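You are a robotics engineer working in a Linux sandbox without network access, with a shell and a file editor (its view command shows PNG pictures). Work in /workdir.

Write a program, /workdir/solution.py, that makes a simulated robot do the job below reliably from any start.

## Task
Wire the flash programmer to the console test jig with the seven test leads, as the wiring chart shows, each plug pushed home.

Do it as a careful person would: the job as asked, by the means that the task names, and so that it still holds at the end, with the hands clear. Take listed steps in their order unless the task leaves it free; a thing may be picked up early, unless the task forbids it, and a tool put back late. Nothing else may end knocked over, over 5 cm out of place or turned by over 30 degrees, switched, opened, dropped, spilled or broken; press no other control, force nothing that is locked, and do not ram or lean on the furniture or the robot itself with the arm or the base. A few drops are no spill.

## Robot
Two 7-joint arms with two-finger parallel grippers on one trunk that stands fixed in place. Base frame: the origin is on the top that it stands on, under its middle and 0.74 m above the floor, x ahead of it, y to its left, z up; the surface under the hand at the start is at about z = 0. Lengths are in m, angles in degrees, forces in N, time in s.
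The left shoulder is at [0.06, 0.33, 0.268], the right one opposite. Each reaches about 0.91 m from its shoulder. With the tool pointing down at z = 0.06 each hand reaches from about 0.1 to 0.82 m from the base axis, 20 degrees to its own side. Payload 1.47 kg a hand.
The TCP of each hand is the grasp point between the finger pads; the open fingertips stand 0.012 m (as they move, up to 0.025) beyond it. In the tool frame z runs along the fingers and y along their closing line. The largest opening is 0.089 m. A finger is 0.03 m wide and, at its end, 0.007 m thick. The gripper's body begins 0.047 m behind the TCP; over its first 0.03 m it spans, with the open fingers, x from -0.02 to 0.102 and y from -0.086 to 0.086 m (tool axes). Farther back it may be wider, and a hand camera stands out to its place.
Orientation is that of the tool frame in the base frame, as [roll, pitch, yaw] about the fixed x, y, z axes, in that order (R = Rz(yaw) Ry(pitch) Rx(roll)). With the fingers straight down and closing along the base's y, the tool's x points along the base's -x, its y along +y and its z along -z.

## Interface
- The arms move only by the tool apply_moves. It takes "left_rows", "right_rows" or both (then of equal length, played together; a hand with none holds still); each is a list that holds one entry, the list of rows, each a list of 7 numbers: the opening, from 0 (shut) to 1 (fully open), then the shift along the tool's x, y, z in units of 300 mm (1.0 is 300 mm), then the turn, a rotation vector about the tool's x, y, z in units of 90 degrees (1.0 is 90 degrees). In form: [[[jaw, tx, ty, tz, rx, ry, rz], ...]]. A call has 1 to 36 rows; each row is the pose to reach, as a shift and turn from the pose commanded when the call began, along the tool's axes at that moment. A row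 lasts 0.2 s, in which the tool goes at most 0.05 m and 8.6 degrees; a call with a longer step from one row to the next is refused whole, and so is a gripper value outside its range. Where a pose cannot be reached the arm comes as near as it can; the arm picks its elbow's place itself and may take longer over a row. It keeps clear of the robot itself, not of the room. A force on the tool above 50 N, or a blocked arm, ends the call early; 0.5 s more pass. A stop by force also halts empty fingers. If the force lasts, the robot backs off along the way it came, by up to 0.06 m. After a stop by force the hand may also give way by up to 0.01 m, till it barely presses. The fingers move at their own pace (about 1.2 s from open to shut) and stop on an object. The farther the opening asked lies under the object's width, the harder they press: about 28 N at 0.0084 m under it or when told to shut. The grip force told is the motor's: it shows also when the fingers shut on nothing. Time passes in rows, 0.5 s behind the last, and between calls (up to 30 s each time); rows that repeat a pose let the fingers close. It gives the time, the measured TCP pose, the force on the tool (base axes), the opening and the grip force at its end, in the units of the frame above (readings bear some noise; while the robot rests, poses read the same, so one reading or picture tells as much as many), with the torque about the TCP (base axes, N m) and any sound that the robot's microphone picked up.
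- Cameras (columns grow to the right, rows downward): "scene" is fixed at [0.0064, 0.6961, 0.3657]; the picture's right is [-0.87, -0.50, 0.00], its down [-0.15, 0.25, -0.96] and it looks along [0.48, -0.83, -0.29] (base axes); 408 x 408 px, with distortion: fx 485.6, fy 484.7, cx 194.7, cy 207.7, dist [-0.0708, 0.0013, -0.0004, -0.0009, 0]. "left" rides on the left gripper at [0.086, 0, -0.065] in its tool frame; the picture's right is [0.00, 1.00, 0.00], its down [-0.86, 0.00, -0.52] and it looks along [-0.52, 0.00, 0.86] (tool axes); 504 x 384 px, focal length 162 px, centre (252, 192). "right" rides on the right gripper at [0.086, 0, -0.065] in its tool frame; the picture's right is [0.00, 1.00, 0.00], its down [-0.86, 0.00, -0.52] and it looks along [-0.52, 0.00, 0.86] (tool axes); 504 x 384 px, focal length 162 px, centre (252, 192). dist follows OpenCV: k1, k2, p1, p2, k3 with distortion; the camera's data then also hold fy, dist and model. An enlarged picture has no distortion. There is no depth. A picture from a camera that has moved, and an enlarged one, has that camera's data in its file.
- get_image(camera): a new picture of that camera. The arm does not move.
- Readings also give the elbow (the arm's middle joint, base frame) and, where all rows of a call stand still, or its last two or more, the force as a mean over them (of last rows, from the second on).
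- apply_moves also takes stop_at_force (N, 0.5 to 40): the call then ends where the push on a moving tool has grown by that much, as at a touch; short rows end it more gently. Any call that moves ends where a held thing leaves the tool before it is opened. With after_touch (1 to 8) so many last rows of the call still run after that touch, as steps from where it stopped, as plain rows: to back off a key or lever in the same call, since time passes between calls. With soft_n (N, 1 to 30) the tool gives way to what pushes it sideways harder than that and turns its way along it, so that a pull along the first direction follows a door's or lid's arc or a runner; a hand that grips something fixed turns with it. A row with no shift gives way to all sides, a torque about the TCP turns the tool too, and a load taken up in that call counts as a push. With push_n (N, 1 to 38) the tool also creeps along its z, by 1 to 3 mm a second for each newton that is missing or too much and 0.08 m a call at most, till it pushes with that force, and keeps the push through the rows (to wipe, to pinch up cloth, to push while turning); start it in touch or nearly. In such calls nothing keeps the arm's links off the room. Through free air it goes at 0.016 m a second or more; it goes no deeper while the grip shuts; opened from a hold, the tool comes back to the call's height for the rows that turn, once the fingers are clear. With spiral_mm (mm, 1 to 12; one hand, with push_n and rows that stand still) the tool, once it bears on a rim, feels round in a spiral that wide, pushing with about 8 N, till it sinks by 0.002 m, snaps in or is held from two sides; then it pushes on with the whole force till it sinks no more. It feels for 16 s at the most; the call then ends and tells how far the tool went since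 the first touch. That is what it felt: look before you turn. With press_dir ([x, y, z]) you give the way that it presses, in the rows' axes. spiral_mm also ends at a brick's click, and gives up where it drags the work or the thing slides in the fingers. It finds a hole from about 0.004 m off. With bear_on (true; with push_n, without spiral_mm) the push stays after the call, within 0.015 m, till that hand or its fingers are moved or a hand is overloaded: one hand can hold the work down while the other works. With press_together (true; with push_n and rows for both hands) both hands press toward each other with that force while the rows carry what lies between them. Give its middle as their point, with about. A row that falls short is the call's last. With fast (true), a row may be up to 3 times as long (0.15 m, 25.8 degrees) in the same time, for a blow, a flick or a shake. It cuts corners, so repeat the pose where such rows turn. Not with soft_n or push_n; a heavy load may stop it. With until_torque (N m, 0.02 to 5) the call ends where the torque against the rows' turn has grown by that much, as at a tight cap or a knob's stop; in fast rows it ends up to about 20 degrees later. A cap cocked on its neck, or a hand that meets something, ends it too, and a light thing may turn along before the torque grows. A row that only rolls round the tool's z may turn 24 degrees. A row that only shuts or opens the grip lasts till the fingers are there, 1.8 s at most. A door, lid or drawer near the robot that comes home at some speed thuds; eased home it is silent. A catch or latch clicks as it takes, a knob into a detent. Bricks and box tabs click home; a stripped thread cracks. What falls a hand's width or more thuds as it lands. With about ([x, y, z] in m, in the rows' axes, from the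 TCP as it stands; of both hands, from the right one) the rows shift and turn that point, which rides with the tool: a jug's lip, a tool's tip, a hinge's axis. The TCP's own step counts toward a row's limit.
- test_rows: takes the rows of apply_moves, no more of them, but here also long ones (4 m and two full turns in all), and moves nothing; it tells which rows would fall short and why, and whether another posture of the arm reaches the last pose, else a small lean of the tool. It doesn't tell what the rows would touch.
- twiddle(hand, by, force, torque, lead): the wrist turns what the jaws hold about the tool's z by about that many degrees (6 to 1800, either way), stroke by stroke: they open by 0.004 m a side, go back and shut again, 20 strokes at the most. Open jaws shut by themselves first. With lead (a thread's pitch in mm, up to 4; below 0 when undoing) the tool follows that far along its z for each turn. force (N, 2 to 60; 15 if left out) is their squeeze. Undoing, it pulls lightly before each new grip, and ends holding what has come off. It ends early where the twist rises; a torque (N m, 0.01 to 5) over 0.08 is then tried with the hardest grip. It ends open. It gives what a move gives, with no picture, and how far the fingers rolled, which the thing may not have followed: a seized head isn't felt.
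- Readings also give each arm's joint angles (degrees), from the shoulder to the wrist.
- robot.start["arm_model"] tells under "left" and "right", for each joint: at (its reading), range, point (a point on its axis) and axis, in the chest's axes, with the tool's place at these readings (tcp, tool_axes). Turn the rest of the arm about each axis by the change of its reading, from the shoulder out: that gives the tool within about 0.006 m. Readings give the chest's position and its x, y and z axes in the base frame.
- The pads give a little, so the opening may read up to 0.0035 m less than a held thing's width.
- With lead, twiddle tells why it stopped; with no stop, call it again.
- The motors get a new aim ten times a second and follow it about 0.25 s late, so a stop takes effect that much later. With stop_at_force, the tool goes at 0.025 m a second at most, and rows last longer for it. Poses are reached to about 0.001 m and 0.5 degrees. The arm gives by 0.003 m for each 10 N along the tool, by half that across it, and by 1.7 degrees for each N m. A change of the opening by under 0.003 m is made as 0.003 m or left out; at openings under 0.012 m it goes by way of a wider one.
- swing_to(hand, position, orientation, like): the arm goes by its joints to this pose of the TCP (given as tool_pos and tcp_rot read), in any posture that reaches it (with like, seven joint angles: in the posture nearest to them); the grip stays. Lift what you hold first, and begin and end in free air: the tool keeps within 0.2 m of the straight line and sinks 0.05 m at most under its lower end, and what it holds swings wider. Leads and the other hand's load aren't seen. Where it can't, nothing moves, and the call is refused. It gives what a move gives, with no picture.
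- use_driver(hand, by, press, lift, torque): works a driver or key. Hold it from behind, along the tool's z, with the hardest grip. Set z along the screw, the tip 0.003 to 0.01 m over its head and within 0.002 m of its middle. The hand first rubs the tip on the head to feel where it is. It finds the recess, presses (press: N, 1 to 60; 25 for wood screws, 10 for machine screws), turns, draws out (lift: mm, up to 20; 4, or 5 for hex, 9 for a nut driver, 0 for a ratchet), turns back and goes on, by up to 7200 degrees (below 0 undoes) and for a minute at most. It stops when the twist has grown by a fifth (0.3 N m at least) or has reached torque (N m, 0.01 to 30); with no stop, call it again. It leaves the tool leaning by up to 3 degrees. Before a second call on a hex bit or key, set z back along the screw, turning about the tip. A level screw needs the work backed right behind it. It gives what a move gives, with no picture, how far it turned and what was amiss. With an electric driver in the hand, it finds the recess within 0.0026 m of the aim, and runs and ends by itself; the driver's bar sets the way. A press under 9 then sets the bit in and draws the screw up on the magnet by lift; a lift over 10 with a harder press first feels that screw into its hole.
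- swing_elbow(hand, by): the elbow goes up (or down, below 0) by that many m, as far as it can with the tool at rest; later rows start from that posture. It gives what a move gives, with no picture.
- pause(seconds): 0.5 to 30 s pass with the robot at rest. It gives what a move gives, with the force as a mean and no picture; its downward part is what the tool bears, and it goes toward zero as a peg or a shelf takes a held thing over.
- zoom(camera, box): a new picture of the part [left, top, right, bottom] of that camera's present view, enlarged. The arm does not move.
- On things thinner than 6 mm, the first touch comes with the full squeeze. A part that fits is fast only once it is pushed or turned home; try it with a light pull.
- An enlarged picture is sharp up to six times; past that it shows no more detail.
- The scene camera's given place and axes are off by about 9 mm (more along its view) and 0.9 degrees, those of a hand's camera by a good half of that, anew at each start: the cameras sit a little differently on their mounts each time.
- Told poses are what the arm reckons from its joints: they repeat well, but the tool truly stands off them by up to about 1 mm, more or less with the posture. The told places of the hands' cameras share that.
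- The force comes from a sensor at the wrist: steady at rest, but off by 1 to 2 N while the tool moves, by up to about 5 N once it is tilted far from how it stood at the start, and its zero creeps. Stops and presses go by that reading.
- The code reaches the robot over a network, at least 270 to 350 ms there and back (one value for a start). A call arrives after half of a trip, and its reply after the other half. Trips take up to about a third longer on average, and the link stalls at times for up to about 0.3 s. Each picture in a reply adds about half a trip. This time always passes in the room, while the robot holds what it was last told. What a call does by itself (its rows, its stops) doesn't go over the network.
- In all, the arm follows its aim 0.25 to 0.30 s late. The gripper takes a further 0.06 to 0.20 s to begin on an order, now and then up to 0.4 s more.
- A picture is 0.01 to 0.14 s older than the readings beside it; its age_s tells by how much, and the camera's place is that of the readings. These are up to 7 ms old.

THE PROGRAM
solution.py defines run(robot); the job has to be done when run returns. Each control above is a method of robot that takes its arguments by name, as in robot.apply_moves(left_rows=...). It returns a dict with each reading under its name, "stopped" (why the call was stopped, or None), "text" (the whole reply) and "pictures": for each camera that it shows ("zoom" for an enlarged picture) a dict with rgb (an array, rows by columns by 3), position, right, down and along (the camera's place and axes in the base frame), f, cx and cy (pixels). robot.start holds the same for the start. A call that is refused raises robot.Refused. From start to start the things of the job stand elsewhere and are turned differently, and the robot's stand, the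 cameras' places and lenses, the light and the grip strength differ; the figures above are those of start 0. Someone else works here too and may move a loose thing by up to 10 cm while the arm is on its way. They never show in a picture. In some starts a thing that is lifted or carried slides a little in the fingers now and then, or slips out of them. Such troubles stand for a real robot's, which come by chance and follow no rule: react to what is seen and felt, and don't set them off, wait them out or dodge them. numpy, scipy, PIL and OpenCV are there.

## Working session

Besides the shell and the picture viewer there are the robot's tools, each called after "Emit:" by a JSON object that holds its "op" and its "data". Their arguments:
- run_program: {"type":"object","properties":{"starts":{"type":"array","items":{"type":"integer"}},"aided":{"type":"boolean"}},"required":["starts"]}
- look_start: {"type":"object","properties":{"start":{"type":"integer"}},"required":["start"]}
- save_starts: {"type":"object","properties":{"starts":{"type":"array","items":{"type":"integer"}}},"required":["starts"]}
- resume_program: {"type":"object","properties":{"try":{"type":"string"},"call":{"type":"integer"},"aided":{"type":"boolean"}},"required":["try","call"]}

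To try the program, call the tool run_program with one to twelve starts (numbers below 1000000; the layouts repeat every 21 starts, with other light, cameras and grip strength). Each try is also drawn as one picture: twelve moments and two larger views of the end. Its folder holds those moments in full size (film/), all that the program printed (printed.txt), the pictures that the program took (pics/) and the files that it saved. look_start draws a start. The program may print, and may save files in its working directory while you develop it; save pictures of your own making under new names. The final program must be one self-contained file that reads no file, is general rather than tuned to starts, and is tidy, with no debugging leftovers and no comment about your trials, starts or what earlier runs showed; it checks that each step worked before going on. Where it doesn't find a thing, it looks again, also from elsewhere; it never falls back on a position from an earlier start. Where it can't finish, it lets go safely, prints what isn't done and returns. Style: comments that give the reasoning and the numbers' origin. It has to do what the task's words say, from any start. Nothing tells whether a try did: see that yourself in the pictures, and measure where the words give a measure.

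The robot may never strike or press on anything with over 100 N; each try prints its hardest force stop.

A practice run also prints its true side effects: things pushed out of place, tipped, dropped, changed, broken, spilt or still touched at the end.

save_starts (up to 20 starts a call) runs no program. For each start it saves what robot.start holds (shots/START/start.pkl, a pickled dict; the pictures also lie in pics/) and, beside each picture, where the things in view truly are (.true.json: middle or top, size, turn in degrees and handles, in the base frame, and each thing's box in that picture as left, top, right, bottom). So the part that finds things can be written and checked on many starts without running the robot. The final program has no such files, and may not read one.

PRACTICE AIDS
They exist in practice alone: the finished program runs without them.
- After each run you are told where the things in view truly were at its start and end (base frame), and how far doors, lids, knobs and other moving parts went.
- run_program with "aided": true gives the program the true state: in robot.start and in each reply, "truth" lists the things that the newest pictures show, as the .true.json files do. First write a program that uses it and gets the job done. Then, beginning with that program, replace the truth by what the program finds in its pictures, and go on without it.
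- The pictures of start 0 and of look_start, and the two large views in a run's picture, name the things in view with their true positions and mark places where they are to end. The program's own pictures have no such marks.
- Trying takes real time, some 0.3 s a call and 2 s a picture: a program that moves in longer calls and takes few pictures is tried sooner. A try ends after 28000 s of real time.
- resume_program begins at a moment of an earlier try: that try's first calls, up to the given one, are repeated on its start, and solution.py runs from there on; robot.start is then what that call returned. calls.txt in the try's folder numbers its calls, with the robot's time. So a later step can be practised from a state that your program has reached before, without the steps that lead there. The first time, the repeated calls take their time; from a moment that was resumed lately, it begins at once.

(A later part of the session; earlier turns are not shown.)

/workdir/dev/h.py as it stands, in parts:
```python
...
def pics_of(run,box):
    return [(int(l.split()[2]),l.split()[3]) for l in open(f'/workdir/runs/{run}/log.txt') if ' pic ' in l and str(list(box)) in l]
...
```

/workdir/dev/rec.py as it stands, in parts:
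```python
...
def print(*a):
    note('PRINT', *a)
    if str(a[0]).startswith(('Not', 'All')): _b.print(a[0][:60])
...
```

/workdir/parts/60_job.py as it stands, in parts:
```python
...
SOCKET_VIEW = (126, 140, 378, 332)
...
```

Emit:
{"op": "run_program", "data": {"starts": [173,1089,1103,1056,1011,1088,1057,1058,1029,1043,1063,1069]}}

```text
start 173: the program ran to its end; ended at 1051 s after 401 calls; force stops 1, the hardest at 50 N; side effects: none; picture: runs/030_start173/film.png
truly, at the start (base frame, m): black test lead middle [0.303, 0.053, 0.002]; black test plug middle [0.324, 0.282, 0.006], turned 90.0 degrees; black test plug middle [0.282, -0.176, 0.006], turned 64.0 degrees; red test lead middle [0.176, -0.088, 0.003]; red test plug middle [0.186, 0.135, 0.006], turned 67.0 degrees; red test plug middle [0.168, -0.314, 0.006], turned 115.0 degrees; orange test lead middle [0.363, 0.037, 0.002]; orange test plug middle [0.357, 0.267, 0.006], turned 88.0 degrees; orange test plug middle [0.368, -0.192, 0.006], turned 102.0 degrees; yellow test lead middle [0.267, -0.153, 0.002]; yellow test plug middle [0.267, 0.077, 0.006], turned -80.0 degrees; yellow test plug middle [0.28, -0.383, 0.006], turned -52.0 degrees; green test lead middle [0.2, 0.059, 0.002]; green test plug middle [0.245, 0.281, 0.006], turned 98.0 degrees; green test plug middle [0.15, -0.159, 0.006], turned 64.0 degrees; blue test lead middle [0.319, -0.094, 0.002]
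truly, at the end (base frame, m): black test lead middle [0.313, 0.023, 0.012]; black test plug middle [0.395, 0.194, 0.03], turned 118.0 degrees; black test plug middle [0.395, -0.135, 0.03], turned 9.0 degrees; red test lead middle [0.288, 0.043, 0.014]; red test plug middle [0.395, 0.165, 0.03], turned -178.0 degrees; red test plug middle [0.395, -0.075, 0.03], turned -43.0 degrees; orange test lead middle [0.314, -0.037, 0.012]; orange test plug middle [0.395, 0.135, 0.03], turned -146.0 degrees; orange test plug middle [0.395, -0.195, 0.03], turned -36.0 degrees; yellow test lead middle [0.288, -0.025, 0.014]; yellow test plug middle [0.396, 0.104, 0.03], turned 145.0 degrees; yellow test plug middle [0.395, -0.105, 0.03], turned 22.0 degrees; green test lead middle [0.31, -0.086, 0.018]; green test plug middle [0.396, 0.075, 0.03], turned 140.0 degrees; green test plug middle [0.395, -0.255, 0.03], turned 53.0 degrees; blue test lead middle [0.291, -0.042, 0.012]
All fourteen plugs are home.

start 1089: the program ran to its end; ended at 1006 s after 376 calls; force stops 0; side effects: none; picture: runs/030_start1089/film.png
truly, at the start (base frame, m): black test lead middle [0.332, -0.068, 0.003]; black test plug middle [0.335, 0.162, 0.006], turned 121.0 degrees; black test plug middle [0.325, -0.297, 0.006], turned 88.0 degrees; red test lead middle [0.16, 0.018, 0.002]; red test plug middle [0.147, 0.248, 0.006], turned 89.0 degrees; red test plug middle [0.174, -0.211, 0.006], turned 100.0 degrees; orange test lead middle [0.395, -0.084, 0.002]; orange test plug middle [0.395, 0.146, 0.006], turned 88.0 degrees; orange test plug middle [0.395, -0.314, 0.006], turned 100.0 degrees; yellow test lead middle [0.317, -0.173, 0.002]; yellow test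 plug middle [0.279, 0.054, 0.006], turned 82.0 degrees; yellow test plug middle [0.356, -0.399, 0.006], turned 102.0 degrees; green test lead middle [0.213, -0.106, 0.002]; green test plug middle [0.16, 0.118, 0.006], turned 122.0 degrees; green test plug middle [0.267, -0.329, 0.006], turned 108.0 degrees; blue test lead middle [0.366, -0.092, 0.002]
truly, at the end (base frame, m): black test lead middle [0.345, -0.017, 0.012]; black test plug middle [0.445, 0.145, 0.03], turned -110.0 degrees; black test plug middle [0.417, -0.168, 0.03], turned -77.0 degrees; red test lead middle [0.323, -0.001, 0.013]; red test plug middle [0.445, 0.115, 0.03], turned -176.0 degrees; red test plug middle [0.421, -0.108, 0.03], turned 82.0 degrees; orange test lead middle [0.345, -0.06, 0.013]; orange test plug middle [0.445, 0.085, 0.03], turned 171.0 degrees; orange test plug middle [0.414, -0.228, 0.03], turned -89.0 degrees; yellow test lead middle [0.332, -0.069, 0.014]; yellow test plug middle [0.445, 0.055, 0.03], turned -101.0 degrees; yellow test plug middle [0.419, -0.138, 0.03], turned -52.0 degrees; green test lead middle [0.336, -0.128, 0.018]; green test plug middle [0.445, 0.025, 0.03], turned 71.0 degrees; green test plug middle [0.41, -0.288, 0.03], turned 37.0 degrees; blue test lead middle [0.335, -0.063, 0.011]
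All fourteen plugs are home.

start 1103: the program ran to its end; ended at 1159 s after 434 calls; force stops 0; side effects: none; picture: runs/030_start1103/film.png
truly, at the start (base frame, m): black test lead middle [0.356, 0.089, 0.004]; black test plug middle [0.428, 0.306, 0.006], turned 35.0 degrees; black test plug middle [0.309, -0.131, 0.006], turned -31.0 degrees; red test lead middle [0.241, 0.115, 0.002]; red test plug middle [0.296, 0.337, 0.006], turned 66.0 degrees; red test plug middle [0.19, -0.109, 0.006], turned 87.0 degrees; orange test lead middle [0.37, 0.075, 0.005]; orange test plug middle [0.381, 0.298, 0.006], turned 4.0 degrees; orange test plug middle [0.381, -0.15, 0.006], turned 88.0 degrees; yellow test lead middle [0.259, 0.076, 0.003]; yellow test plug middle [0.244, 0.305, 0.006], turned 49.0 degrees; yellow test plug middle [0.277, -0.152, 0.006], turned 153.0 degrees; green test lead middle [0.278, -0.046, 0.002]; green test plug middle [0.288, 0.183, 0.006], turned 99.0 degrees; green test plug middle [0.27, -0.276, 0.006], turned 87.0 degrees; blue test lead middle [0.377, -0.023, 0.002]
truly, at the end (base frame, m): black test lead middle [0.412, 0.072, 0.019]; black test plug middle [0.446, 0.245, 0.03], turned -93.0 degrees; black test plug middle [0.422, -0.084, 0.03], turned -90.0 degrees; red test lead middle [0.327, 0.101, 0.014]; red test plug middle [0.446, 0.215, 0.03], turned -9.0 degrees; red test plug middle [0.421, -0.024, 0.03], turned 82.0 degrees; orange test lead middle [0.351, 0.022, 0.013]; orange test plug middle [0.446, 0.186, 0.03], turned 147.0 degrees; orange test plug middle [0.422, -0.144, 0.03], turned -30.0 degrees; yellow test lead middle [0.321, 0.054, 0.013]; yellow test plug middle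 [0.443, 0.155, 0.03], turned 34.0 degrees; yellow test plug middle [0.421, -0.054, 0.03], turned -68.0 degrees; green test lead middle [0.351, -0.044, 0.018]; green test plug middle [0.443, 0.126, 0.029], turned 109.0 degrees; green test plug middle [0.422, -0.204, 0.03], turned -1.0 degrees; blue test lead middle [0.381, 0.009, 0.01]
All fourteen plugs are home.

start 1056: the program ran to its end; ended at 1181 s after 433 calls; force stops 0; side effects: none; picture: runs/030_start1056/film.png
truly, at the start (base frame, m): black test lead middle [0.335, -0.07, 0.002]; black test plug middle [0.373, 0.156, 0.006], turned 83.0 degrees; black test plug middle [0.295, -0.296, 0.006], turned -40.0 degrees; red test lead middle [0.194, 0.008, 0.002]; red test plug middle [0.195, 0.238, 0.006], turned 86.0 degrees; red test plug middle [0.195, -0.222, 0.006], turned 96.0 degrees; orange test lead middle [0.353, 0.018, 0.003]; orange test plug middle [0.345, 0.244, 0.006], turned 112.0 degrees; orange test plug middle [0.345, -0.204, 0.006], turned 115.0 degrees; yellow test lead middle [0.222, 0.108, 0.002]; yellow test plug middle [0.233, 0.338, 0.006], turned 66.0 degrees; yellow test plug middle [0.212, -0.122, 0.006], turned 89.0 degrees; green test lead middle [0.146, -0.005, 0.002]; green test plug middle [0.162, 0.224, 0.006], turned 104.0 degrees; blue test lead middle [0.31, 0.02, 0.003]; blue test plug middle [0.306, 0.25, 0.006], turned 175.0 degrees
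truly, at the end (base frame, m): black test lead middle [0.306, 0.089, 0.012]; black test plug middle [0.395, 0.245, 0.03], turned -92.0 degrees; black test plug middle [0.367, -0.089, 0.03], turned -55.0 degrees; red test lead middle [0.275, 0.097, 0.013]; red test plug middle [0.395, 0.215, 0.03], turned 169.0 degrees; red test plug middle [0.369, -0.029, 0.03], turned 25.0 degrees; orange test lead middle [0.304, 0.038, 0.014]; orange test plug middle [0.395, 0.185, 0.03], turned 108.0 degrees; orange test plug middle [0.365, -0.149, 0.03], turned -73.0 degrees; yellow test lead middle [0.271, 0.056, 0.012]; yellow test plug middle [0.395, 0.155, 0.03], turned -145.0 degrees; yellow test plug middle [0.368, -0.059, 0.03], turned 7.0 degrees; green test lead middle [0.295, -0.037, 0.02]; green test plug middle [0.395, 0.125, 0.03], turned -165.0 degrees; green test plug middle [0.363, -0.208, 0.03], turned 61.0 degrees; blue test lead middle [0.292, 0.03, 0.013]
All fourteen plugs are home.

start 1011: the program ran to its end; ended at 1229 s after 450 calls; force stops 0; side effects: none; picture: runs/030_start1011/film.png
truly, at the start (base frame, m): black test lead middle [0.255, 0.069, 0.002]; black test plug middle [0.226, 0.297, 0.006], turned 123.0 degrees; black test plug middle [0.297, -0.157, 0.006], turned 46.0 degrees; red test lead middle [0.17, -0.088, 0.002]; red test plug middle [0.182, 0.142, 0.006], turned 80.0 degrees; red test plug middle [0.16, -0.317, 0.006], turned 70.0 degrees; orange test lead middle [0.354, -0.034, 0.002]; orange test plug middle [0.364, 0.196, 0.006], turned 84.0 degrees; orange test plug middle [0.344, -0.264, 0.006], turned 98.0 degrees; yellow test lead middle [0.274, -0.151, 0.002]; yellow test plug middle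 [0.214, 0.07, 0.006], turned 99.0 degrees; yellow test plug middle [0.338, -0.371, 0.006], turned -81.0 degrees; green test lead middle [0.102, 0.026, 0.002]; green test plug middle [0.035, 0.246, 0.006], turned 149.0 degrees; green test plug middle [0.179, -0.191, 0.006], turned 111.0 degrees; blue test lead middle [0.319, -0.06, 0.003]
truly, at the end (base frame, m): black test lead middle [0.301, 0.058, 0.015]; black test plug middle [0.396, 0.195, 0.03], turned -177.0 degrees; black test plug middle [0.373, -0.12, 0.03], turned 60.0 degrees; red test lead middle [0.277, 0.057, 0.014]; red test plug middle [0.396, 0.165, 0.03], turned -128.0 degrees; red test plug middle [0.379, -0.06, 0.03], turned -65.0 degrees; orange test lead middle [0.302, -0.023, 0.012]; orange test plug middle [0.395, 0.135, 0.03], turned -105.0 degrees; orange test plug middle [0.366, -0.179, 0.03], turned -56.0 degrees; yellow test lead middle [0.295, -0.026, 0.013]; yellow test plug middle [0.396, 0.105, 0.03], turned -90.0 degrees; yellow test plug middle [0.376, -0.09, 0.03], turned -94.0 degrees; green test lead middle [0.306, -0.071, 0.018]; green test plug middle [0.396, 0.075, 0.03], turned 112.0 degrees; green test plug middle [0.36, -0.239, 0.03], turned -59.0 degrees; blue test lead middle [0.291, -0.066, 0.011]
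All fourteen plugs are home.

start 1088: the program ran to its end; ended at 892 s after 343 calls; force stops 0; side effects: none; picture: runs/030_start1088/film.png
truly, at the start (base frame, m): black test lead middle [0.319, 0.091, 0.002]; black test plug middle [0.294, 0.32, 0.006], turned 134.0 degrees; black test plug middle [0.34, -0.138, 0.006], turned 80.0 degrees; red test lead middle [0.262, 0.091, 0.003]; red test plug middle [0.262, 0.319, 0.006], turned 56.0 degrees; red test plug middle [0.255, -0.137, 0.006], turned 42.0 degrees; orange test lead middle [0.395, 0.016, 0.002]; orange test plug middle [0.395, 0.246, 0.006], turned 88.0 degrees; orange test plug middle [0.395, -0.214, 0.006], turned 100.0 degrees; yellow test lead middle [0.261, 0.021, 0.002]; yellow test plug middle [0.252, 0.247, 0.006], turned 90.0 degrees; yellow test plug middle [0.265, -0.207, 0.006], turned 89.0 degrees; green test lead middle [0.215, 0.116, 0.002]; green test plug middle [0.229, 0.345, 0.006], turned 105.0 degrees; green test plug middle [0.201, -0.114, 0.006], turned 91.0 degrees; blue test lead middle [0.357, -0.016, 0.002]
truly, at the end (base frame, m): black test lead middle [0.349, 0.079, 0.013]; black test plug middle [0.445, 0.245, 0.03], turned -117.0 degrees; black test plug middle [0.424, -0.077, 0.03], turned -40.0 degrees; red test lead middle [0.329, 0.108, 0.014]; red test plug middle [0.445, 0.215, 0.03], turned -139.0 degrees; red test plug middle [0.431, -0.017, 0.03], turned 60.0 degrees; orange test lead middle [0.344, 0.028, 0.013]; orange test plug middle [0.445, 0.185, 0.03], turned -114.0 degrees; orange test plug middle [0.416, -0.136, 0.03], turned -56.0 degrees; yellow test lead middle [0.323, 0.052, 0.015]; yellow test plug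 middle [0.445, 0.155, 0.03], turned -108.0 degrees; yellow test plug middle [0.427, -0.047, 0.03], turned -20.0 degrees; green test lead middle [0.337, -0.028, 0.02]; green test plug middle [0.445, 0.125, 0.03], turned -100.0 degrees; green test plug middle [0.409, -0.196, 0.03], turned 4.0 degrees; blue test lead middle [0.325, 0.012, 0.014]
All fourteen plugs are home.

start 1057: the program ran to its end; ended at 927 s after 346 calls; force stops 0; side effects: none; picture: runs/030_start1057/film.png
truly, at the start (base frame, m): black test lead middle [0.336, 0.061, 0.002]; black test plug middle [0.333, 0.29, 0.006], turned 92.0 degrees; black test plug middle [0.336, -0.167, 0.006], turned 88.0 degrees; red test lead middle [0.244, 0.008, 0.002]; red test plug middle [0.245, 0.238, 0.006], turned 86.0 degrees; red test plug middle [0.245, -0.222, 0.006], turned 96.0 degrees; orange test lead middle [0.387, 0.107, 0.002]; orange test plug middle [0.388, 0.337, 0.006], turned 86.0 degrees; orange test plug middle [0.385, -0.123, 0.006], turned 100.0 degrees; yellow test lead middle [0.192, 0.108, 0.002]; yellow test plug middle [0.199, 0.337, 0.006], turned 69.0 degrees; yellow test plug middle [0.185, -0.122, 0.006], turned 96.0 degrees; green test lead middle [0.174, 0.026, 0.003]; green test plug middle [0.174, 0.247, 0.006], turned 135.0 degrees; green test plug middle [0.216, -0.197, 0.006], turned -10.0 degrees; blue test lead middle [0.412, -0.044, 0.002]
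truly, at the end (base frame, m): black test lead middle [0.35, 0.077, 0.012]; black test plug middle [0.445, 0.245, 0.03], turned -129.0 degrees; black test plug middle [0.418, -0.081, 0.03], turned -48.0 degrees; red test lead middle [0.323, 0.098, 0.012]; red test plug middle [0.445, 0.215, 0.03], turned -168.0 degrees; red test plug middle [0.413, -0.022, 0.03], turned -29.0 degrees; orange test lead middle [0.353, 0.023, 0.013]; orange test plug middle [0.445, 0.185, 0.03], turned -150.0 degrees; orange test plug middle [0.423, -0.141, 0.03], turned -36.0 degrees; yellow test lead middle [0.319, 0.05, 0.014]; yellow test plug middle [0.445, 0.155, 0.03], turned 104.0 degrees; yellow test plug middle [0.415, -0.052, 0.03], turned 58.0 degrees; green test lead middle [0.351, -0.039, 0.02]; green test plug middle [0.445, 0.125, 0.03], turned 175.0 degrees; green test plug middle [0.428, -0.201, 0.03], turned 27.0 degrees; blue test lead middle [0.336, 0.0, 0.013]
All fourteen plugs are home.

start 1058: the program ran to its end; ended at 998 s after 373 calls; force stops 0; side effects: none; picture: runs/030_start1058/film.png
truly, at the start (base frame, m): black test lead middle [0.25, 0.163, 0.002]; black test plug middle [0.217, 0.39, 0.006], turned -92.0 degrees; black test plug middle [0.28, -0.065, 0.006], turned -55.0 degrees; red test lead middle [0.186, 0.011, 0.002]; orange test lead middle [0.368, 0.11, 0.003]; orange test plug middle [0.38, 0.338, 0.006], turned 83.0 degrees; orange test plug middle [0.356, -0.119, 0.006], turned 85.0 degrees; yellow test lead middle [0.224, 0.066, 0.002]; yellow test plug middle [0.225, 0.295, 0.006], turned 71.0 degrees; green test lead middle [0.154, 0.02, 0.002]; blue test lead middle [0.348, 0.013, 0.002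]; blue test plug middle [0.325, 0.24, 0.006], turned 103.0 degrees; blue test plug middle [0.374, -0.212, 0.006], turned 61.0 degrees; white test lead middle [0.335, -0.026, 0.004]; white test plug middle [0.377, 0.198, 0.006], turned 82.0 degrees; white test plug middle [0.34, -0.251, 0.006], turned 60.0 degrees
truly, at the end (base frame, m): black test lead middle [0.297, 0.142, 0.014]; black test plug middle [0.395, 0.295, 0.03], turned 135.0 degrees; black test plug middle [0.382, -0.02, 0.03], turned 10.0 degrees; red test lead middle [0.281, 0.159, 0.014]; red test plug middle [0.395, 0.265, 0.03], turned -180.0 degrees; red test plug middle [0.389, 0.04, 0.03], turned -80.0 degrees; orange test lead middle [0.295, 0.085, 0.013]; orange test plug middle [0.395, 0.235, 0.03], turned -138.0 degrees; orange test plug middle [0.374, -0.079, 0.03], turned 80.0 degrees; yellow test lead middle [0.276, 0.117, 0.013]; yellow test plug middle [0.395, 0.205, 0.03], turned -142.0 degrees; yellow test plug middle [0.385, 0.01, 0.03], turned -14.0 degrees; green test lead middle [0.289, 0.025, 0.019]; green test plug middle [0.395, 0.175, 0.03], turned 97.0 degrees; green test plug middle [0.367, -0.139, 0.03], turned -14.0 degrees; blue test lead middle [0.323, 0.016, 0.03]
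All fourteen plugs are home.

start 1029: the program ran to its end; ended at 1045 s after 382 calls; force stops 0; side effects: none; picture: runs/030_start1029/film.png
truly, at the start (base frame, m): black test lead middle [0.336, -0.068, 0.002]; black test plug middle [0.335, 0.162, 0.006], turned 96.0 degrees; black test plug middle [0.335, -0.298, 0.006], turned 73.0 degrees; red test lead middle [0.223, 0.019, 0.003]; red test plug middle [0.285, 0.241, 0.006], turned 34.0 degrees; red test plug middle [0.17, -0.203, 0.006], turned 130.0 degrees; orange test lead middle [0.4, -0.096, 0.002]; orange test plug middle [0.407, 0.134, 0.006], turned 85.0 degrees; orange test plug middle [0.392, -0.326, 0.006], turned 99.0 degrees; yellow test lead middle [0.286, -0.173, 0.002]; yellow test plug middle [0.317, 0.055, 0.006], turned 61.0 degrees; yellow test plug middle [0.256, -0.401, 0.006], turned 83.0 degrees; green test lead middle [0.201, -0.125, 0.002]; green test plug middle [0.21, 0.101, 0.006], turned 106.0 degrees; green test plug middle [0.199, -0.352, 0.006], turned 89.0 degrees; blue test lead middle [0.366, -0.102, 0.002]
truly, at the end (base frame, m): black test lead middle [0.348, -0.02, 0.014]; black test plug middle [0.445, 0.145, 0.03], turned -141.0 degrees; black test plug middle [0.41, -0.19, 0.03], turned -38.0 degrees; red test lead middle [0.342, 0.004, 0.017]; red test plug middle [0.445, 0.115, 0.03], turned -156.0 degrees; red test plug middle [0.408, -0.13, 0.03], turned 105.0 degrees; orange test lead middle [0.349, -0.081, 0.012]; orange test plug middle [0.445, 0.085, 0.03], turned -170.0 degrees; orange test plug middle [0.412, -0.25, 0.03], turned -87.0 degrees; yellow test lead middle [0.318, -0.05, 0.011]; yellow test plug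 middle [0.445, 0.055, 0.03], turned -134.0 degrees; yellow test plug middle [0.409, -0.16, 0.03], turned -7.0 degrees; green test lead middle [0.347, -0.137, 0.02]; green test plug middle [0.445, 0.025, 0.03], turned 142.0 degrees; green test plug middle [0.414, -0.31, 0.03], turned -80.0 degrees; blue test lead middle [0.351, -0.118, 0.011]
All fourteen plugs are home.

start 1043: the program ran to its end; ended at 1020 s after 376 calls; force stops 0; side effects: none; picture: runs/030_start1043/film.png
truly, at the start (base frame, m): black test lead middle [0.288, -0.085, 0.002]; black test plug middle [0.289, 0.145, 0.006], turned 103.0 degrees; black test plug middle [0.287, -0.315, 0.006], turned 72.0 degrees; red test lead middle [0.202, -0.15, 0.003]; red test plug middle [0.202, 0.077, 0.007], turned -4.0 degrees; red test plug middle [0.208, -0.378, 0.006], turned 151.0 degrees; orange test lead middle [0.309, -0.001, 0.003]; orange test plug middle [0.26, 0.224, 0.006], turned -36.0 degrees; orange test plug middle [0.371, -0.223, 0.006], turned 111.0 degrees; yellow test lead middle [0.202, -0.069, 0.003]; yellow test plug middle [0.193, 0.16, 0.006], turned -55.0 degrees; yellow test plug middle [0.217, -0.296, 0.006], turned 101.0 degrees; green test lead middle [0.12, -0.062, 0.002]; green test plug middle [0.085, 0.165, 0.006], turned 117.0 degrees; green test plug middle [0.156, -0.29, 0.006], turned 103.0 degrees; blue test lead middle [0.348, -0.118, 0.002]
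truly, at the end (base frame, m): black test lead middle [0.306, -0.021, 0.013]; black test plug middle [0.395, 0.145, 0.03], turned -108.0 degrees; black test plug middle [0.371, -0.169, 0.03], turned -57.0 degrees; red test lead middle [0.282, -0.022, 0.013]; red test plug middle [0.395, 0.115, 0.03], turned -129.0 degrees; red test plug middle [0.37, -0.109, 0.03], turned -80.0 degrees; orange test lead middle [0.298, -0.07, 0.014]; orange test plug middle [0.395, 0.085, 0.03], turned 105.0 degrees; orange test plug middle [0.371, -0.229, 0.03], turned 40.0 degrees; yellow test lead middle [0.269, -0.036, 0.013]; yellow test plug middle [0.395, 0.055, 0.03], turned 124.0 degrees; yellow test plug middle [0.371, -0.139, 0.03], turned 14.0 degrees; green test lead middle [0.291, -0.131, 0.021]; green test plug middle [0.395, 0.025, 0.03], turned 91.0 degrees; green test plug middle [0.371, -0.289, 0.03], turned 72.0 degrees; blue test lead middle [0.275, -0.087, 0.015]
All fourteen plugs are home.

start 1063: the program ran to its end; ended at 1012 s after 378 calls; force stops 0; side effects: none; picture: runs/030_start1063/film.png
truly, at the start (base frame, m): black test lead middle [0.311, 0.004, 0.002]; black test plug middle [0.335, 0.233, 0.006], turned -148.0 degrees; black test plug middle [0.287, -0.225, 0.006], turned -3.0 degrees; red test lead middle [0.17, -0.016, 0.003]; red test plug middle [0.199, 0.209, 0.006], turned 75.0 degrees; red test plug middle [0.129, -0.24, 0.006], turned 101.0 degrees; orange test lead middle [0.358, -0.107, 0.002]; orange test plug middle [0.358, 0.123, 0.006], turned 87.0 degrees; orange test plug middle [0.358, -0.337, 0.006], turned 99.0 degrees; yellow test lead middle [0.224, -0.084, 0.002]; yellow test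 plug middle [0.225, 0.146, 0.006], turned 70.0 degrees; yellow test plug middle [0.225, -0.314, 0.006], turned 91.0 degrees; green test lead middle [0.142, -0.128, 0.002]; green test plug middle [0.115, 0.093, 0.006], turned 110.0 degrees; blue test lead middle [0.319, -0.105, 0.002]; blue test plug middle [0.343, 0.123, 0.006], turned -170.0 degrees
truly, at the end (base frame, m): black test lead middle [0.307, -0.021, 0.014]; black test plug middle [0.395, 0.145, 0.03], turned -151.0 degrees; black test plug middle [0.381, -0.191, 0.03], turned -64.0 degrees; red test lead middle [0.283, 0.001, 0.013]; red test plug middle [0.395, 0.115, 0.03], turned -168.0 degrees; red test plug middle [0.382, -0.131, 0.03], turned 26.0 degrees; orange test lead middle [0.309, -0.085, 0.011]; orange test plug middle [0.395, 0.085, 0.03], turned -138.0 degrees; orange test plug middle [0.381, -0.251, 0.03], turned -89.0 degrees; yellow test lead middle [0.278, -0.054, 0.012]; yellow test plug middle [0.395, 0.055, 0.03], turned -129.0 degrees; yellow test plug middle [0.382, -0.161, 0.03], turned 21.0 degrees; green test lead middle [0.305, -0.14, 0.021]; green test plug middle [0.395, 0.025, 0.03], turned -177.0 degrees; green test plug middle [0.381, -0.311, 0.03], turned 86.0 degrees; blue test lead middle [0.296, -0.089, 0.011]
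All fourteen plugs are home.

start 1069: the program ran to its end; ended at 911 s after 345 calls; force stops 0; side effects: none; picture: runs/030_start1069/film.png
truly, at the start (base frame, m): black test lead middle [0.395, 0.106, 0.003]; black test plug middle [0.454, 0.329, 0.006], turned 78.0 degrees; black test plug middle [0.336, -0.116, 0.006], turned 76.0 degrees; red test lead middle [0.238, 0.098, 0.002]; red test plug middle [0.236, 0.328, 0.006], turned 86.0 degrees; red test plug middle [0.241, -0.132, 0.006], turned 97.0 degrees; orange test lead middle [0.408, 0.004, 0.003]; orange test plug middle [0.419, 0.234, 0.006], turned 87.0 degrees; orange test plug middle [0.398, -0.226, 0.006], turned 106.0 degrees; yellow test lead middle [0.315, 0.1, 0.003]; yellow test plug middle [0.36, 0.322, 0.006], turned 60.0 degrees; yellow test plug middle [0.276, -0.121, 0.006], turned 49.0 degrees; green test lead middle [0.165, 0.071, 0.002]; green test plug middle [0.19, 0.299, 0.006], turned 102.0 degrees; green test plug middle [0.139, -0.158, 0.006], turned 88.0 degrees; blue test lead middle [0.355, 0.003, 0.002]
truly, at the end (base frame, m): black test lead middle [0.345, 0.088, 0.013]; black test plug middle [0.445, 0.245, 0.03], turned -127.0 degrees; black test plug middle [0.423, -0.063, 0.03], turned -68.0 degrees; red test lead middle [0.325, 0.11, 0.015]; red test plug middle [0.445, 0.215, 0.03], turned -123.0 degrees; red test plug middle [0.428, -0.003, 0.03], turned 6.0 degrees; orange test lead middle [0.34, 0.035, 0.011]; orange test plug middle [0.445, 0.185, 0.03], turned -91.0 degrees; orange test plug middle [0.418, -0.123, 0.03], turned -87.0 degrees; yellow test lead middle [0.329, 0.04, 0.014]; yellow test plug middle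 [0.445, 0.155, 0.03], turned 179.0 degrees; yellow test plug middle [0.426, -0.033, 0.03], turned -3.0 degrees; green test lead middle [0.335, -0.023, 0.02]; green test plug middle [0.445, 0.125, 0.03], turned -165.0 degrees; green test plug middle [0.413, -0.182, 0.03], turned -71.0 degrees; blue test lead middle [0.334, 0.031, 0.013]
All fourteen plugs are home.
```

```bash
cd /workdir; python -m dev.fin 030; grep -h "PRINT\|inspect\|STEP" runs/030_start1103/log.txt | cut -c1-110 | tail -75; echo; grep -n -B7 -A2 -i "force on the tool\|above 50\|overload" runs/030_start173/log.txt | cut -c1-260 | head -30
```

```text
STEP connect right [ 0.4072 -0.249   0.0055] [Grasp(middle=array([ 0.4072, -0.249 ,  0.0055]), yaw=np.float64(
STEP connect left [0.428  0.305  0.0055] [Grasp(middle=array([0.428 , 0.305 , 0.0055]), yaw=np.float64(78.0), 
STEP connect left [0.381  0.298  0.0055] [Grasp(middle=array([0.381 , 0.298 , 0.0055]), yaw=np.float64(72.0), 
STEP draw right [ 0.3549 -0.0545  0.0055] [np.float64(-77.99999999999999), array([0.35  , 0.03  , 0.0055]), np
STEP connect right [ 0.37   -0.068   0.0055] [Grasp(middle=array([ 0.37  , -0.068 ,  0.0055]), yaw=np.float64(
STEP connect left [0.3482 0.2    0.0055] [Grasp(middle=array([0.3482, 0.2   , 0.0055]), yaw=np.float64(84.0), 
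PRINT Trying again: the lead in the left hand did not come along
STEP connect left [0.3862 0.1166 0.0055] [Grasp(middle=array([0.3862, 0.1166, 0.0055]), yaw=np.float64(54.0), 
STEP connect right [ 0.329  -0.237   0.0055] [Grasp(middle=array([ 0.329 , -0.237 ,  0.0055]), yaw=np.float64(
STEP connect left [0.32   0.211  0.0055] [Grasp(middle=array([0.32  , 0.211 , 0.0055]), yaw=np.float64(90.0), 
STEP draw right [ 0.3107 -0.0791  0.0055] [np.float64(-108.00000000000004), array([0.3   , 0.02  , 0.0055]), n
STEP connect left [0.295  0.336  0.0055] [Grasp(middle=array([0.295 , 0.336 , 0.0055]), yaw=np.float64(84.0), 
STEP connect left [0.301  0.179  0.0055] [Grasp(middle=array([0.301 , 0.179 , 0.0055]), yaw=np.float64(78.0), 
STEP connect right [ 0.295  -0.068   0.0055] [Grasp(middle=array([ 0.295 , -0.068 ,  0.0055]), yaw=np.float64(
STEP connect right [ 0.3162 -0.15    0.0055] [Grasp(middle=array([ 0.3162, -0.15  ,  0.0055]), yaw=np.float64(
STEP connect right [ 0.255  -0.229   0.0055] [Grasp(middle=array([ 0.255 , -0.229 ,  0.0055]), yaw=np.float64(
STEP connect left [0.244  0.296  0.0055] [Grasp(middle=array([0.244 , 0.296 , 0.0055]), yaw=np.float64(96.0), 
PRINT Trying again: the plug did not snap into the programmer
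STEP connect left [0.318  0.288  0.0055] [Grasp(middle=array([0.318 , 0.288 , 0.0055]), yaw=np.float64(72.0), 
STEP connect right [ 0.1958 -0.0728  0.0055] [Grasp(middle=array([ 0.1958, -0.0728,  0.0055]), yaw=np.float64(
inspect ('red', 'left') True False 0.4847 -0.0003
inspect ('orange', 'left') True False 0.3818 -0.0001
inspect ('yellow', 'left') True False 0.6854 0.0026
PRINT The yellow plug does not look quite home in the programmer.
inspect ('green', 'left') True False 0.5989 0.0022
PRINT The green plug does not look quite home in the programmer.
inspect ('blue', 'left') True False 0.5645 0.0001
inspect ('black', 'left') True False 0.4622 -0.0002
inspect ('white', 'left') True False 0.5408 -0.0002
inspect ('red', 'right') True False 0.5475 -0.0007
inspect ('orange', 'right') True False 0.6375 -0.0004
inspect ('yellow', 'right') True False 0.5258 -0.0003
inspect ('green', 'right') True False 0.6701 -0.0005
inspect ('blue', 'right') True False 0.5290 -0.0004
inspect ('black', 'right') True False 0.4070 -0.0005
inspect ('white', 'right') True False 0.6977 -0.0004
STEP push_again left [0.4432 0.1259 0.03  ] [np.float32(0.002246807), 'green']
STEP push_again left [0.443  0.1556 0.03  ] [np.float32(0.0025790473), 'yellow']
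inspect ('red', 'left') True False 0.4808 -0.0005
inspect ('orange', 'left') True False 0.3768 -0.0002
inspect ('yellow', 'left') True False 0.6901 0.0021
inspect ('green', 'left') True False 0.6032 0.0016
inspect ('blue', 'left') True False 0.5894 -0.0001
inspect ('black', 'left') True False 0.4564 -0.0005
inspect ('white', 'left') True False 0.5615 -0.0004
inspect ('red', 'right') True False 0.5382 0.0000
inspect ('orange', 'right') True False 0.6362 0.0004
inspect ('yellow', 'right') True False 0.5197 0.0005
inspect ('green', 'right') True False 0.6619 0.0003
inspect ('blue', 'right') True False 0.5307 0.0004
inspect ('black', 'right') True False 0.3924 0.0003
inspect ('white', 'right') True False 0.7016 0.0003
PRINT All fourteen plugs are home.

156-  #78 apply l t=170.9 real=282 cpu 2.6 [0.329, 0.1399, 0.0941] [179.6, 0.1, -96.2] F [0.1, 0.3, -0.1] w 0.0192 el 0.3129 j [10, 39, -69] 
157-  #79 pic 23 left [168, 100, 336, 228] cpu 0.0
158-hover [(np.float32(0.72365165), array([0.3282, 0.136 , 0.0055]), np.float64(90.0))]
159-fit [0.3284 0.1336 0.0055] 87.6394
160-way 0.0280 False
161-  #80 apply l t=176.3 real=289 cpu 0.2 [0.3263, 0.1543, 0.0309] [-170.0, 0.1, -92.3] F [0.4, 0.2, -0.1] w 0.0192 el 0.2970 j [-9, 10, -48] 
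162-  #81 apply l t=179.1 real=299 cpu 0.0 [0.3254, 0.1263, 0.0286] [-169.5, 0.0, -92.2] F [0.2, 2.2, 3.5] w 0.0192 el 0.2960 j [-22, 11, -33] 
163:  #82 apply l t=182.2 real=311 cpu 0.0 [0.3268, 0.1242, 0.0296] [-170.2, 0.4, -92.3] F [-10.93, 13.29, 43.32] w 0.0112 el 0.2959 j [-20, 13, -35] ['stopped in row 8 (left hand): the force on the tool passed its limit at 50 N (the readings are from after th
164-press 0.0024 0.0112 [-10.93  13.29  43.32]
165-  #83 apply l t=183.9 real=318 cpu 0.0 [0.326, 0.1256, 0.0308] [-169.9, 0.4, -92.2] F [0.22, 0.37, -0.14] w 0.0112 el 0.2951 j [-19, 12, -36] 
166-  #84 apply l t=185.3 real=324 cpu 0.0 [0.3252, 0.1267, 0.038] [-169.9, 0.4, -92.2] F [0.2, 0.4, -0.6] w 0.0112 el 0.2941 j [-10, 14, -42] 
167-  #85 apply l t=192.0 real=355 cpu 0.0 [0.3601, 0.044, 0.0874] [179.9, 0.0, -179.9] F [0.4, 0.5, -0.3] w 0.0112 el 0.2892 j [-3, 38, -134] 
168-  #86 pic 24 left [126, 140, 378, 332] cpu 0.0
169-colour 219.9172 0.5048 0.2429
170-  #87 apply l t=195.9 real=368 cpu 0.5 [0.3629, 0.0447, 0.0562] [-179.9, 0.1, 179.8] F [0.5, 0.4, -0.2] w 0.0112 el 0.2820 j [-7, 32, -132] 
171:  #88 apply l t=198.3 real=376 cpu 0.0 [0.3717, 0.0448, 0.056] [-180.0, -0.4, 179.7] F [-0.4, 0.7, -0.9] w 0.0112 el 0.2811 j [-8, 33, -132] ['stopped in row 8 (left hand): the force on the tool changed by as much as was asked; the commanded pose now li']
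172-entry 5 0.0010 0.0013 -0.0002 0.0004 [-0.4  0.7 -0.9]
173-  #89 apply l t=199.5 real=380 cpu 0.0 [0.3659, 0.0443, 0.0567] [-179.9, 0.0, 179.7] F [0.4, 0.4, -0.3] w 0.0112 el 0.2820 j [-7, 33, -132] 
--
659-   plan 45 0.0081 1.5171 [0.28   0.07   0.0055] [ 0.1334 -0.1193  0.0055]
660-seen
661-STEP draw right [ 0.1338 -0.1289  0.0055] [np.float64(-79.49897121121647), array([ 0.17  , -0.08  ,  0.0055]), np.float64(-34.69916433131945), 'green']
662-  #352 swing r t=925.5 real=1858 cpu 1.2 [0.54, -0.1518, 0.2889] [152.9, 49.6, 155.6] F [-0.4, -1.2, 1.1] w 0.0189 el -0.3170 j [-84, 0, -70] 
663-  #353 swing r t=928.9 real=1862 cpu 0.0 [0.2922, -0.2397, 0.1293] [178.6, 1.0, 140.3] F [0.4, -0.5, 1.5] w 0.0189 el -0.2660 j [-163, -45, 40] 
664-  #354 apply r t=934.4 real=1867 cpu 0.0 [0.1323, -0.1207, 0.0957] [180.0, 0.0, -79.3] F [0.5, -0.2, 1.2] w 0.0139 el -0.2910 j [-167, -39, -46] 
665-cable 0.6283 [ 0.1343 -0.1288  0.0055] 100.5010
666:  #355 apply r t=939.1 real=1874 cpu 0.0 [0.1331, -0.1302, 0.0252] [-180.0, 0.0, -79.4] F [1.1, -0.4, 1.9] w 0.0139 el -0.2400 j [-155, -25, -61] ['stopped in row 18 (right hand): the force on the tool changed by as much as was asked; the commanded pose no
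667-  #356 apply r t=941.1 real=1879 cpu 0.0 [0.1331, -0.1303, 0.0252] [-180.0, 0.0, -79.3] F [0.51, -0.47, 1.31] w 0.0028 el -0.2400 j [-155, -25, -61] 
668-  #357 apply r t=945.6 real=1895 cpu 0.0 [0.1695, -0.0801, 0.0347] [179.9, 0.0, -114.5] F [0.2, -0.9, 1.2] w 0.0028 el -0.1800 j [-134, -37, -50] 
```

View /workdir/view/a.png

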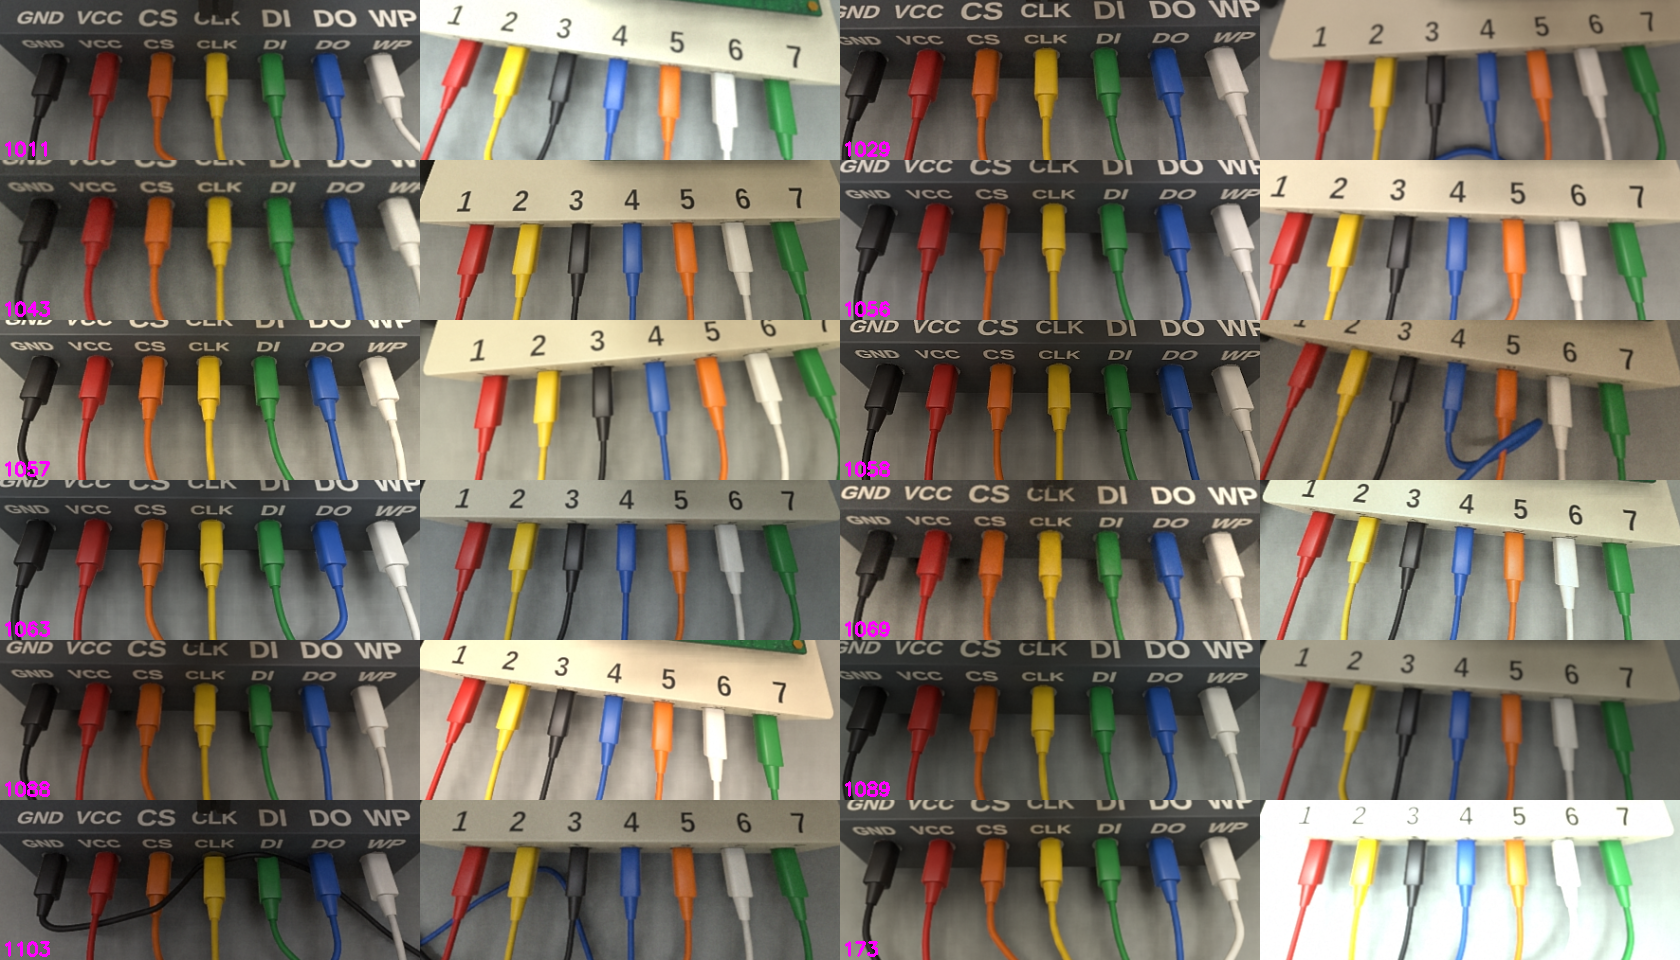

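```bash
cd /workdir && python - <<'E'
from dev.h import *
r='030_start1103'
ks=[k for k,h in pics_of(r,SOCKET_VIEW) if h=='left']; print(ks)
ims=[]
for k in ks[1:]:
    im=P(r,k)['rgb'][:300,:][::-1,::-1]; im=np.ascontiguousarray(np.clip(im*2.0,0,255).astype(np.uint8)); cv2.putText(im,str(k),(5,25),0,0.8,(255,0,255),2); ims.append(im)
ims=ims[:9]
while len(ims)%3: ims.append(ims[0]*0)
cv2.imwrite('view/a.png',np.vstack([np.hstack(ims[i:i+3]) for i in range(0,len(ims),3)])[...,::-1])
E
grep -h "^STEP\|^entry\|^push\|^eased" runs/030_start1103/log.txt | sed 's/\[Grasp.*), //' | cut -c1-100 | awk '/STEP/{p=($3=="left")} p'
```

```text
[18, 22, 36, 44, 51, 55, 71, 75, 86, 87]
STEP connect left [0.428  0.305  0.0055] 'black']
entry 0 0.0010 0.0075 0.0005 0.0003 [-3.08 -0.41 -0.72]
push 0 0.0100 0.0148 [-11.75   0.44   0.96]  snap
eased 0.0144 [-1.82 -0.01 -1.95]
STEP connect left [0.381  0.298  0.0055] 'orange']
entry 2 0.0010 0.0057 0.0009 -0.0001 [-5.78 -0.56  0.95]
push 0 0.0100 0.0152 [-9.83  0.82  0.64]  snap
eased 0.0149 [ 0.75  1.93 -1.94]
STEP connect left [0.3482 0.2    0.0055] 'blue']
STEP connect left [0.3862 0.1166 0.0055] 'blue']
entry 5 0.0010 0.0067 0.0001 0.0010 [-4.53  1.84  1.32]
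push 0 0.0100 0.0101 [-19.26   2.58   4.05]  
push 0 0.0140 0.0108 [-25.65   3.02   5.02]  
push 9 0.0120 0.0141 [-6.31 -0.16 -5.25]  snap
eased 0.0137 [ 1.86  1.14 -3.61]
STEP connect left [0.32   0.211  0.0055] 'white']
entry 6 0.0010 0.0079 0.0001 0.0006 [-3.43 -0.5  -0.62]
push 0 0.0100 0.0145 [-10.27  -0.71  -1.98]  snap
eased 0.0142 [-0.16 -1.39 -4.07]
STEP connect left [0.295  0.336  0.0055] 'red']
entry 1 0.0010 0.0056 0.0006 0.0001 [-5.85 -2.04  0.67]
push 0 0.0100 0.0151 [-9.71 -1.9   0.41]  snap
eased 0.0148 [ 1.31 -1.97 -2.36]
STEP connect left [0.301  0.179  0.0055] 'green']
entry 4 0.0010 0.0070 0.0002 0.0003 [-3.62  0.04 -0.44]
push 0 0.0100 0.0119 [-17.06   1.64   4.29]  
push 0 0.0140 0.0138 [-18.76   0.33   2.56]  snap
eased 0.0122 [-1.3   0.06 -3.26]
STEP connect left [0.244  0.296  0.0055] 'yellow']
entry 3 0.0010 0.0055 0.0003 0.0002 [-6.    1.06  2.43]
push 0 0.0100 0.0120 [-18.65   2.44   7.22] T 
push 0 0.0140 0.0138 [-19.72   1.81   4.21] T 
push 9 0.0120 0.0114 [-14.44   1.59   2.86] T 
push 18 0.0120 0.0090 [-15.85   1.64   7.67] T 
push -8 0.0120 0.0188 [-10.96   0.4  -11.39] T 
eased 0.0185 [ 2.1  -0.05 -1.55]
STEP connect left [0.318  0.288  0.0055] 'yellow']
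entry 3 0.0010 0.0052 0.0001 0.0005 [-6.25 -0.05  1.56]
push 0 0.0100 0.0108 [-15.87  -0.49   3.01]  
push 0 0.0140 0.0133 [-19.88  -0.22   4.51]  
push 9 0.0120 0.0098 [-15.52  -1.16   0.87]  snap
eased 0.0088 [ 1.19  0.15 -2.62]
STEP push_again left [0.4432 0.1259 0.03  ] [np.float32(0.002246807), 'green']
push 0 0.0120 0.0129 [-16.77  -0.19   3.07]  
eased 0.0125 [ 1.31 -1.21  0.07]
STEP push_again left [0.443  0.1556 0.03  ] [np.float32(0.0025790473), 'yellow']
push 0 0.0120 0.0125 [-16.98  -0.88   5.73]  
eased 0.0120 [ 2.5  -1.38 -0.08]
```

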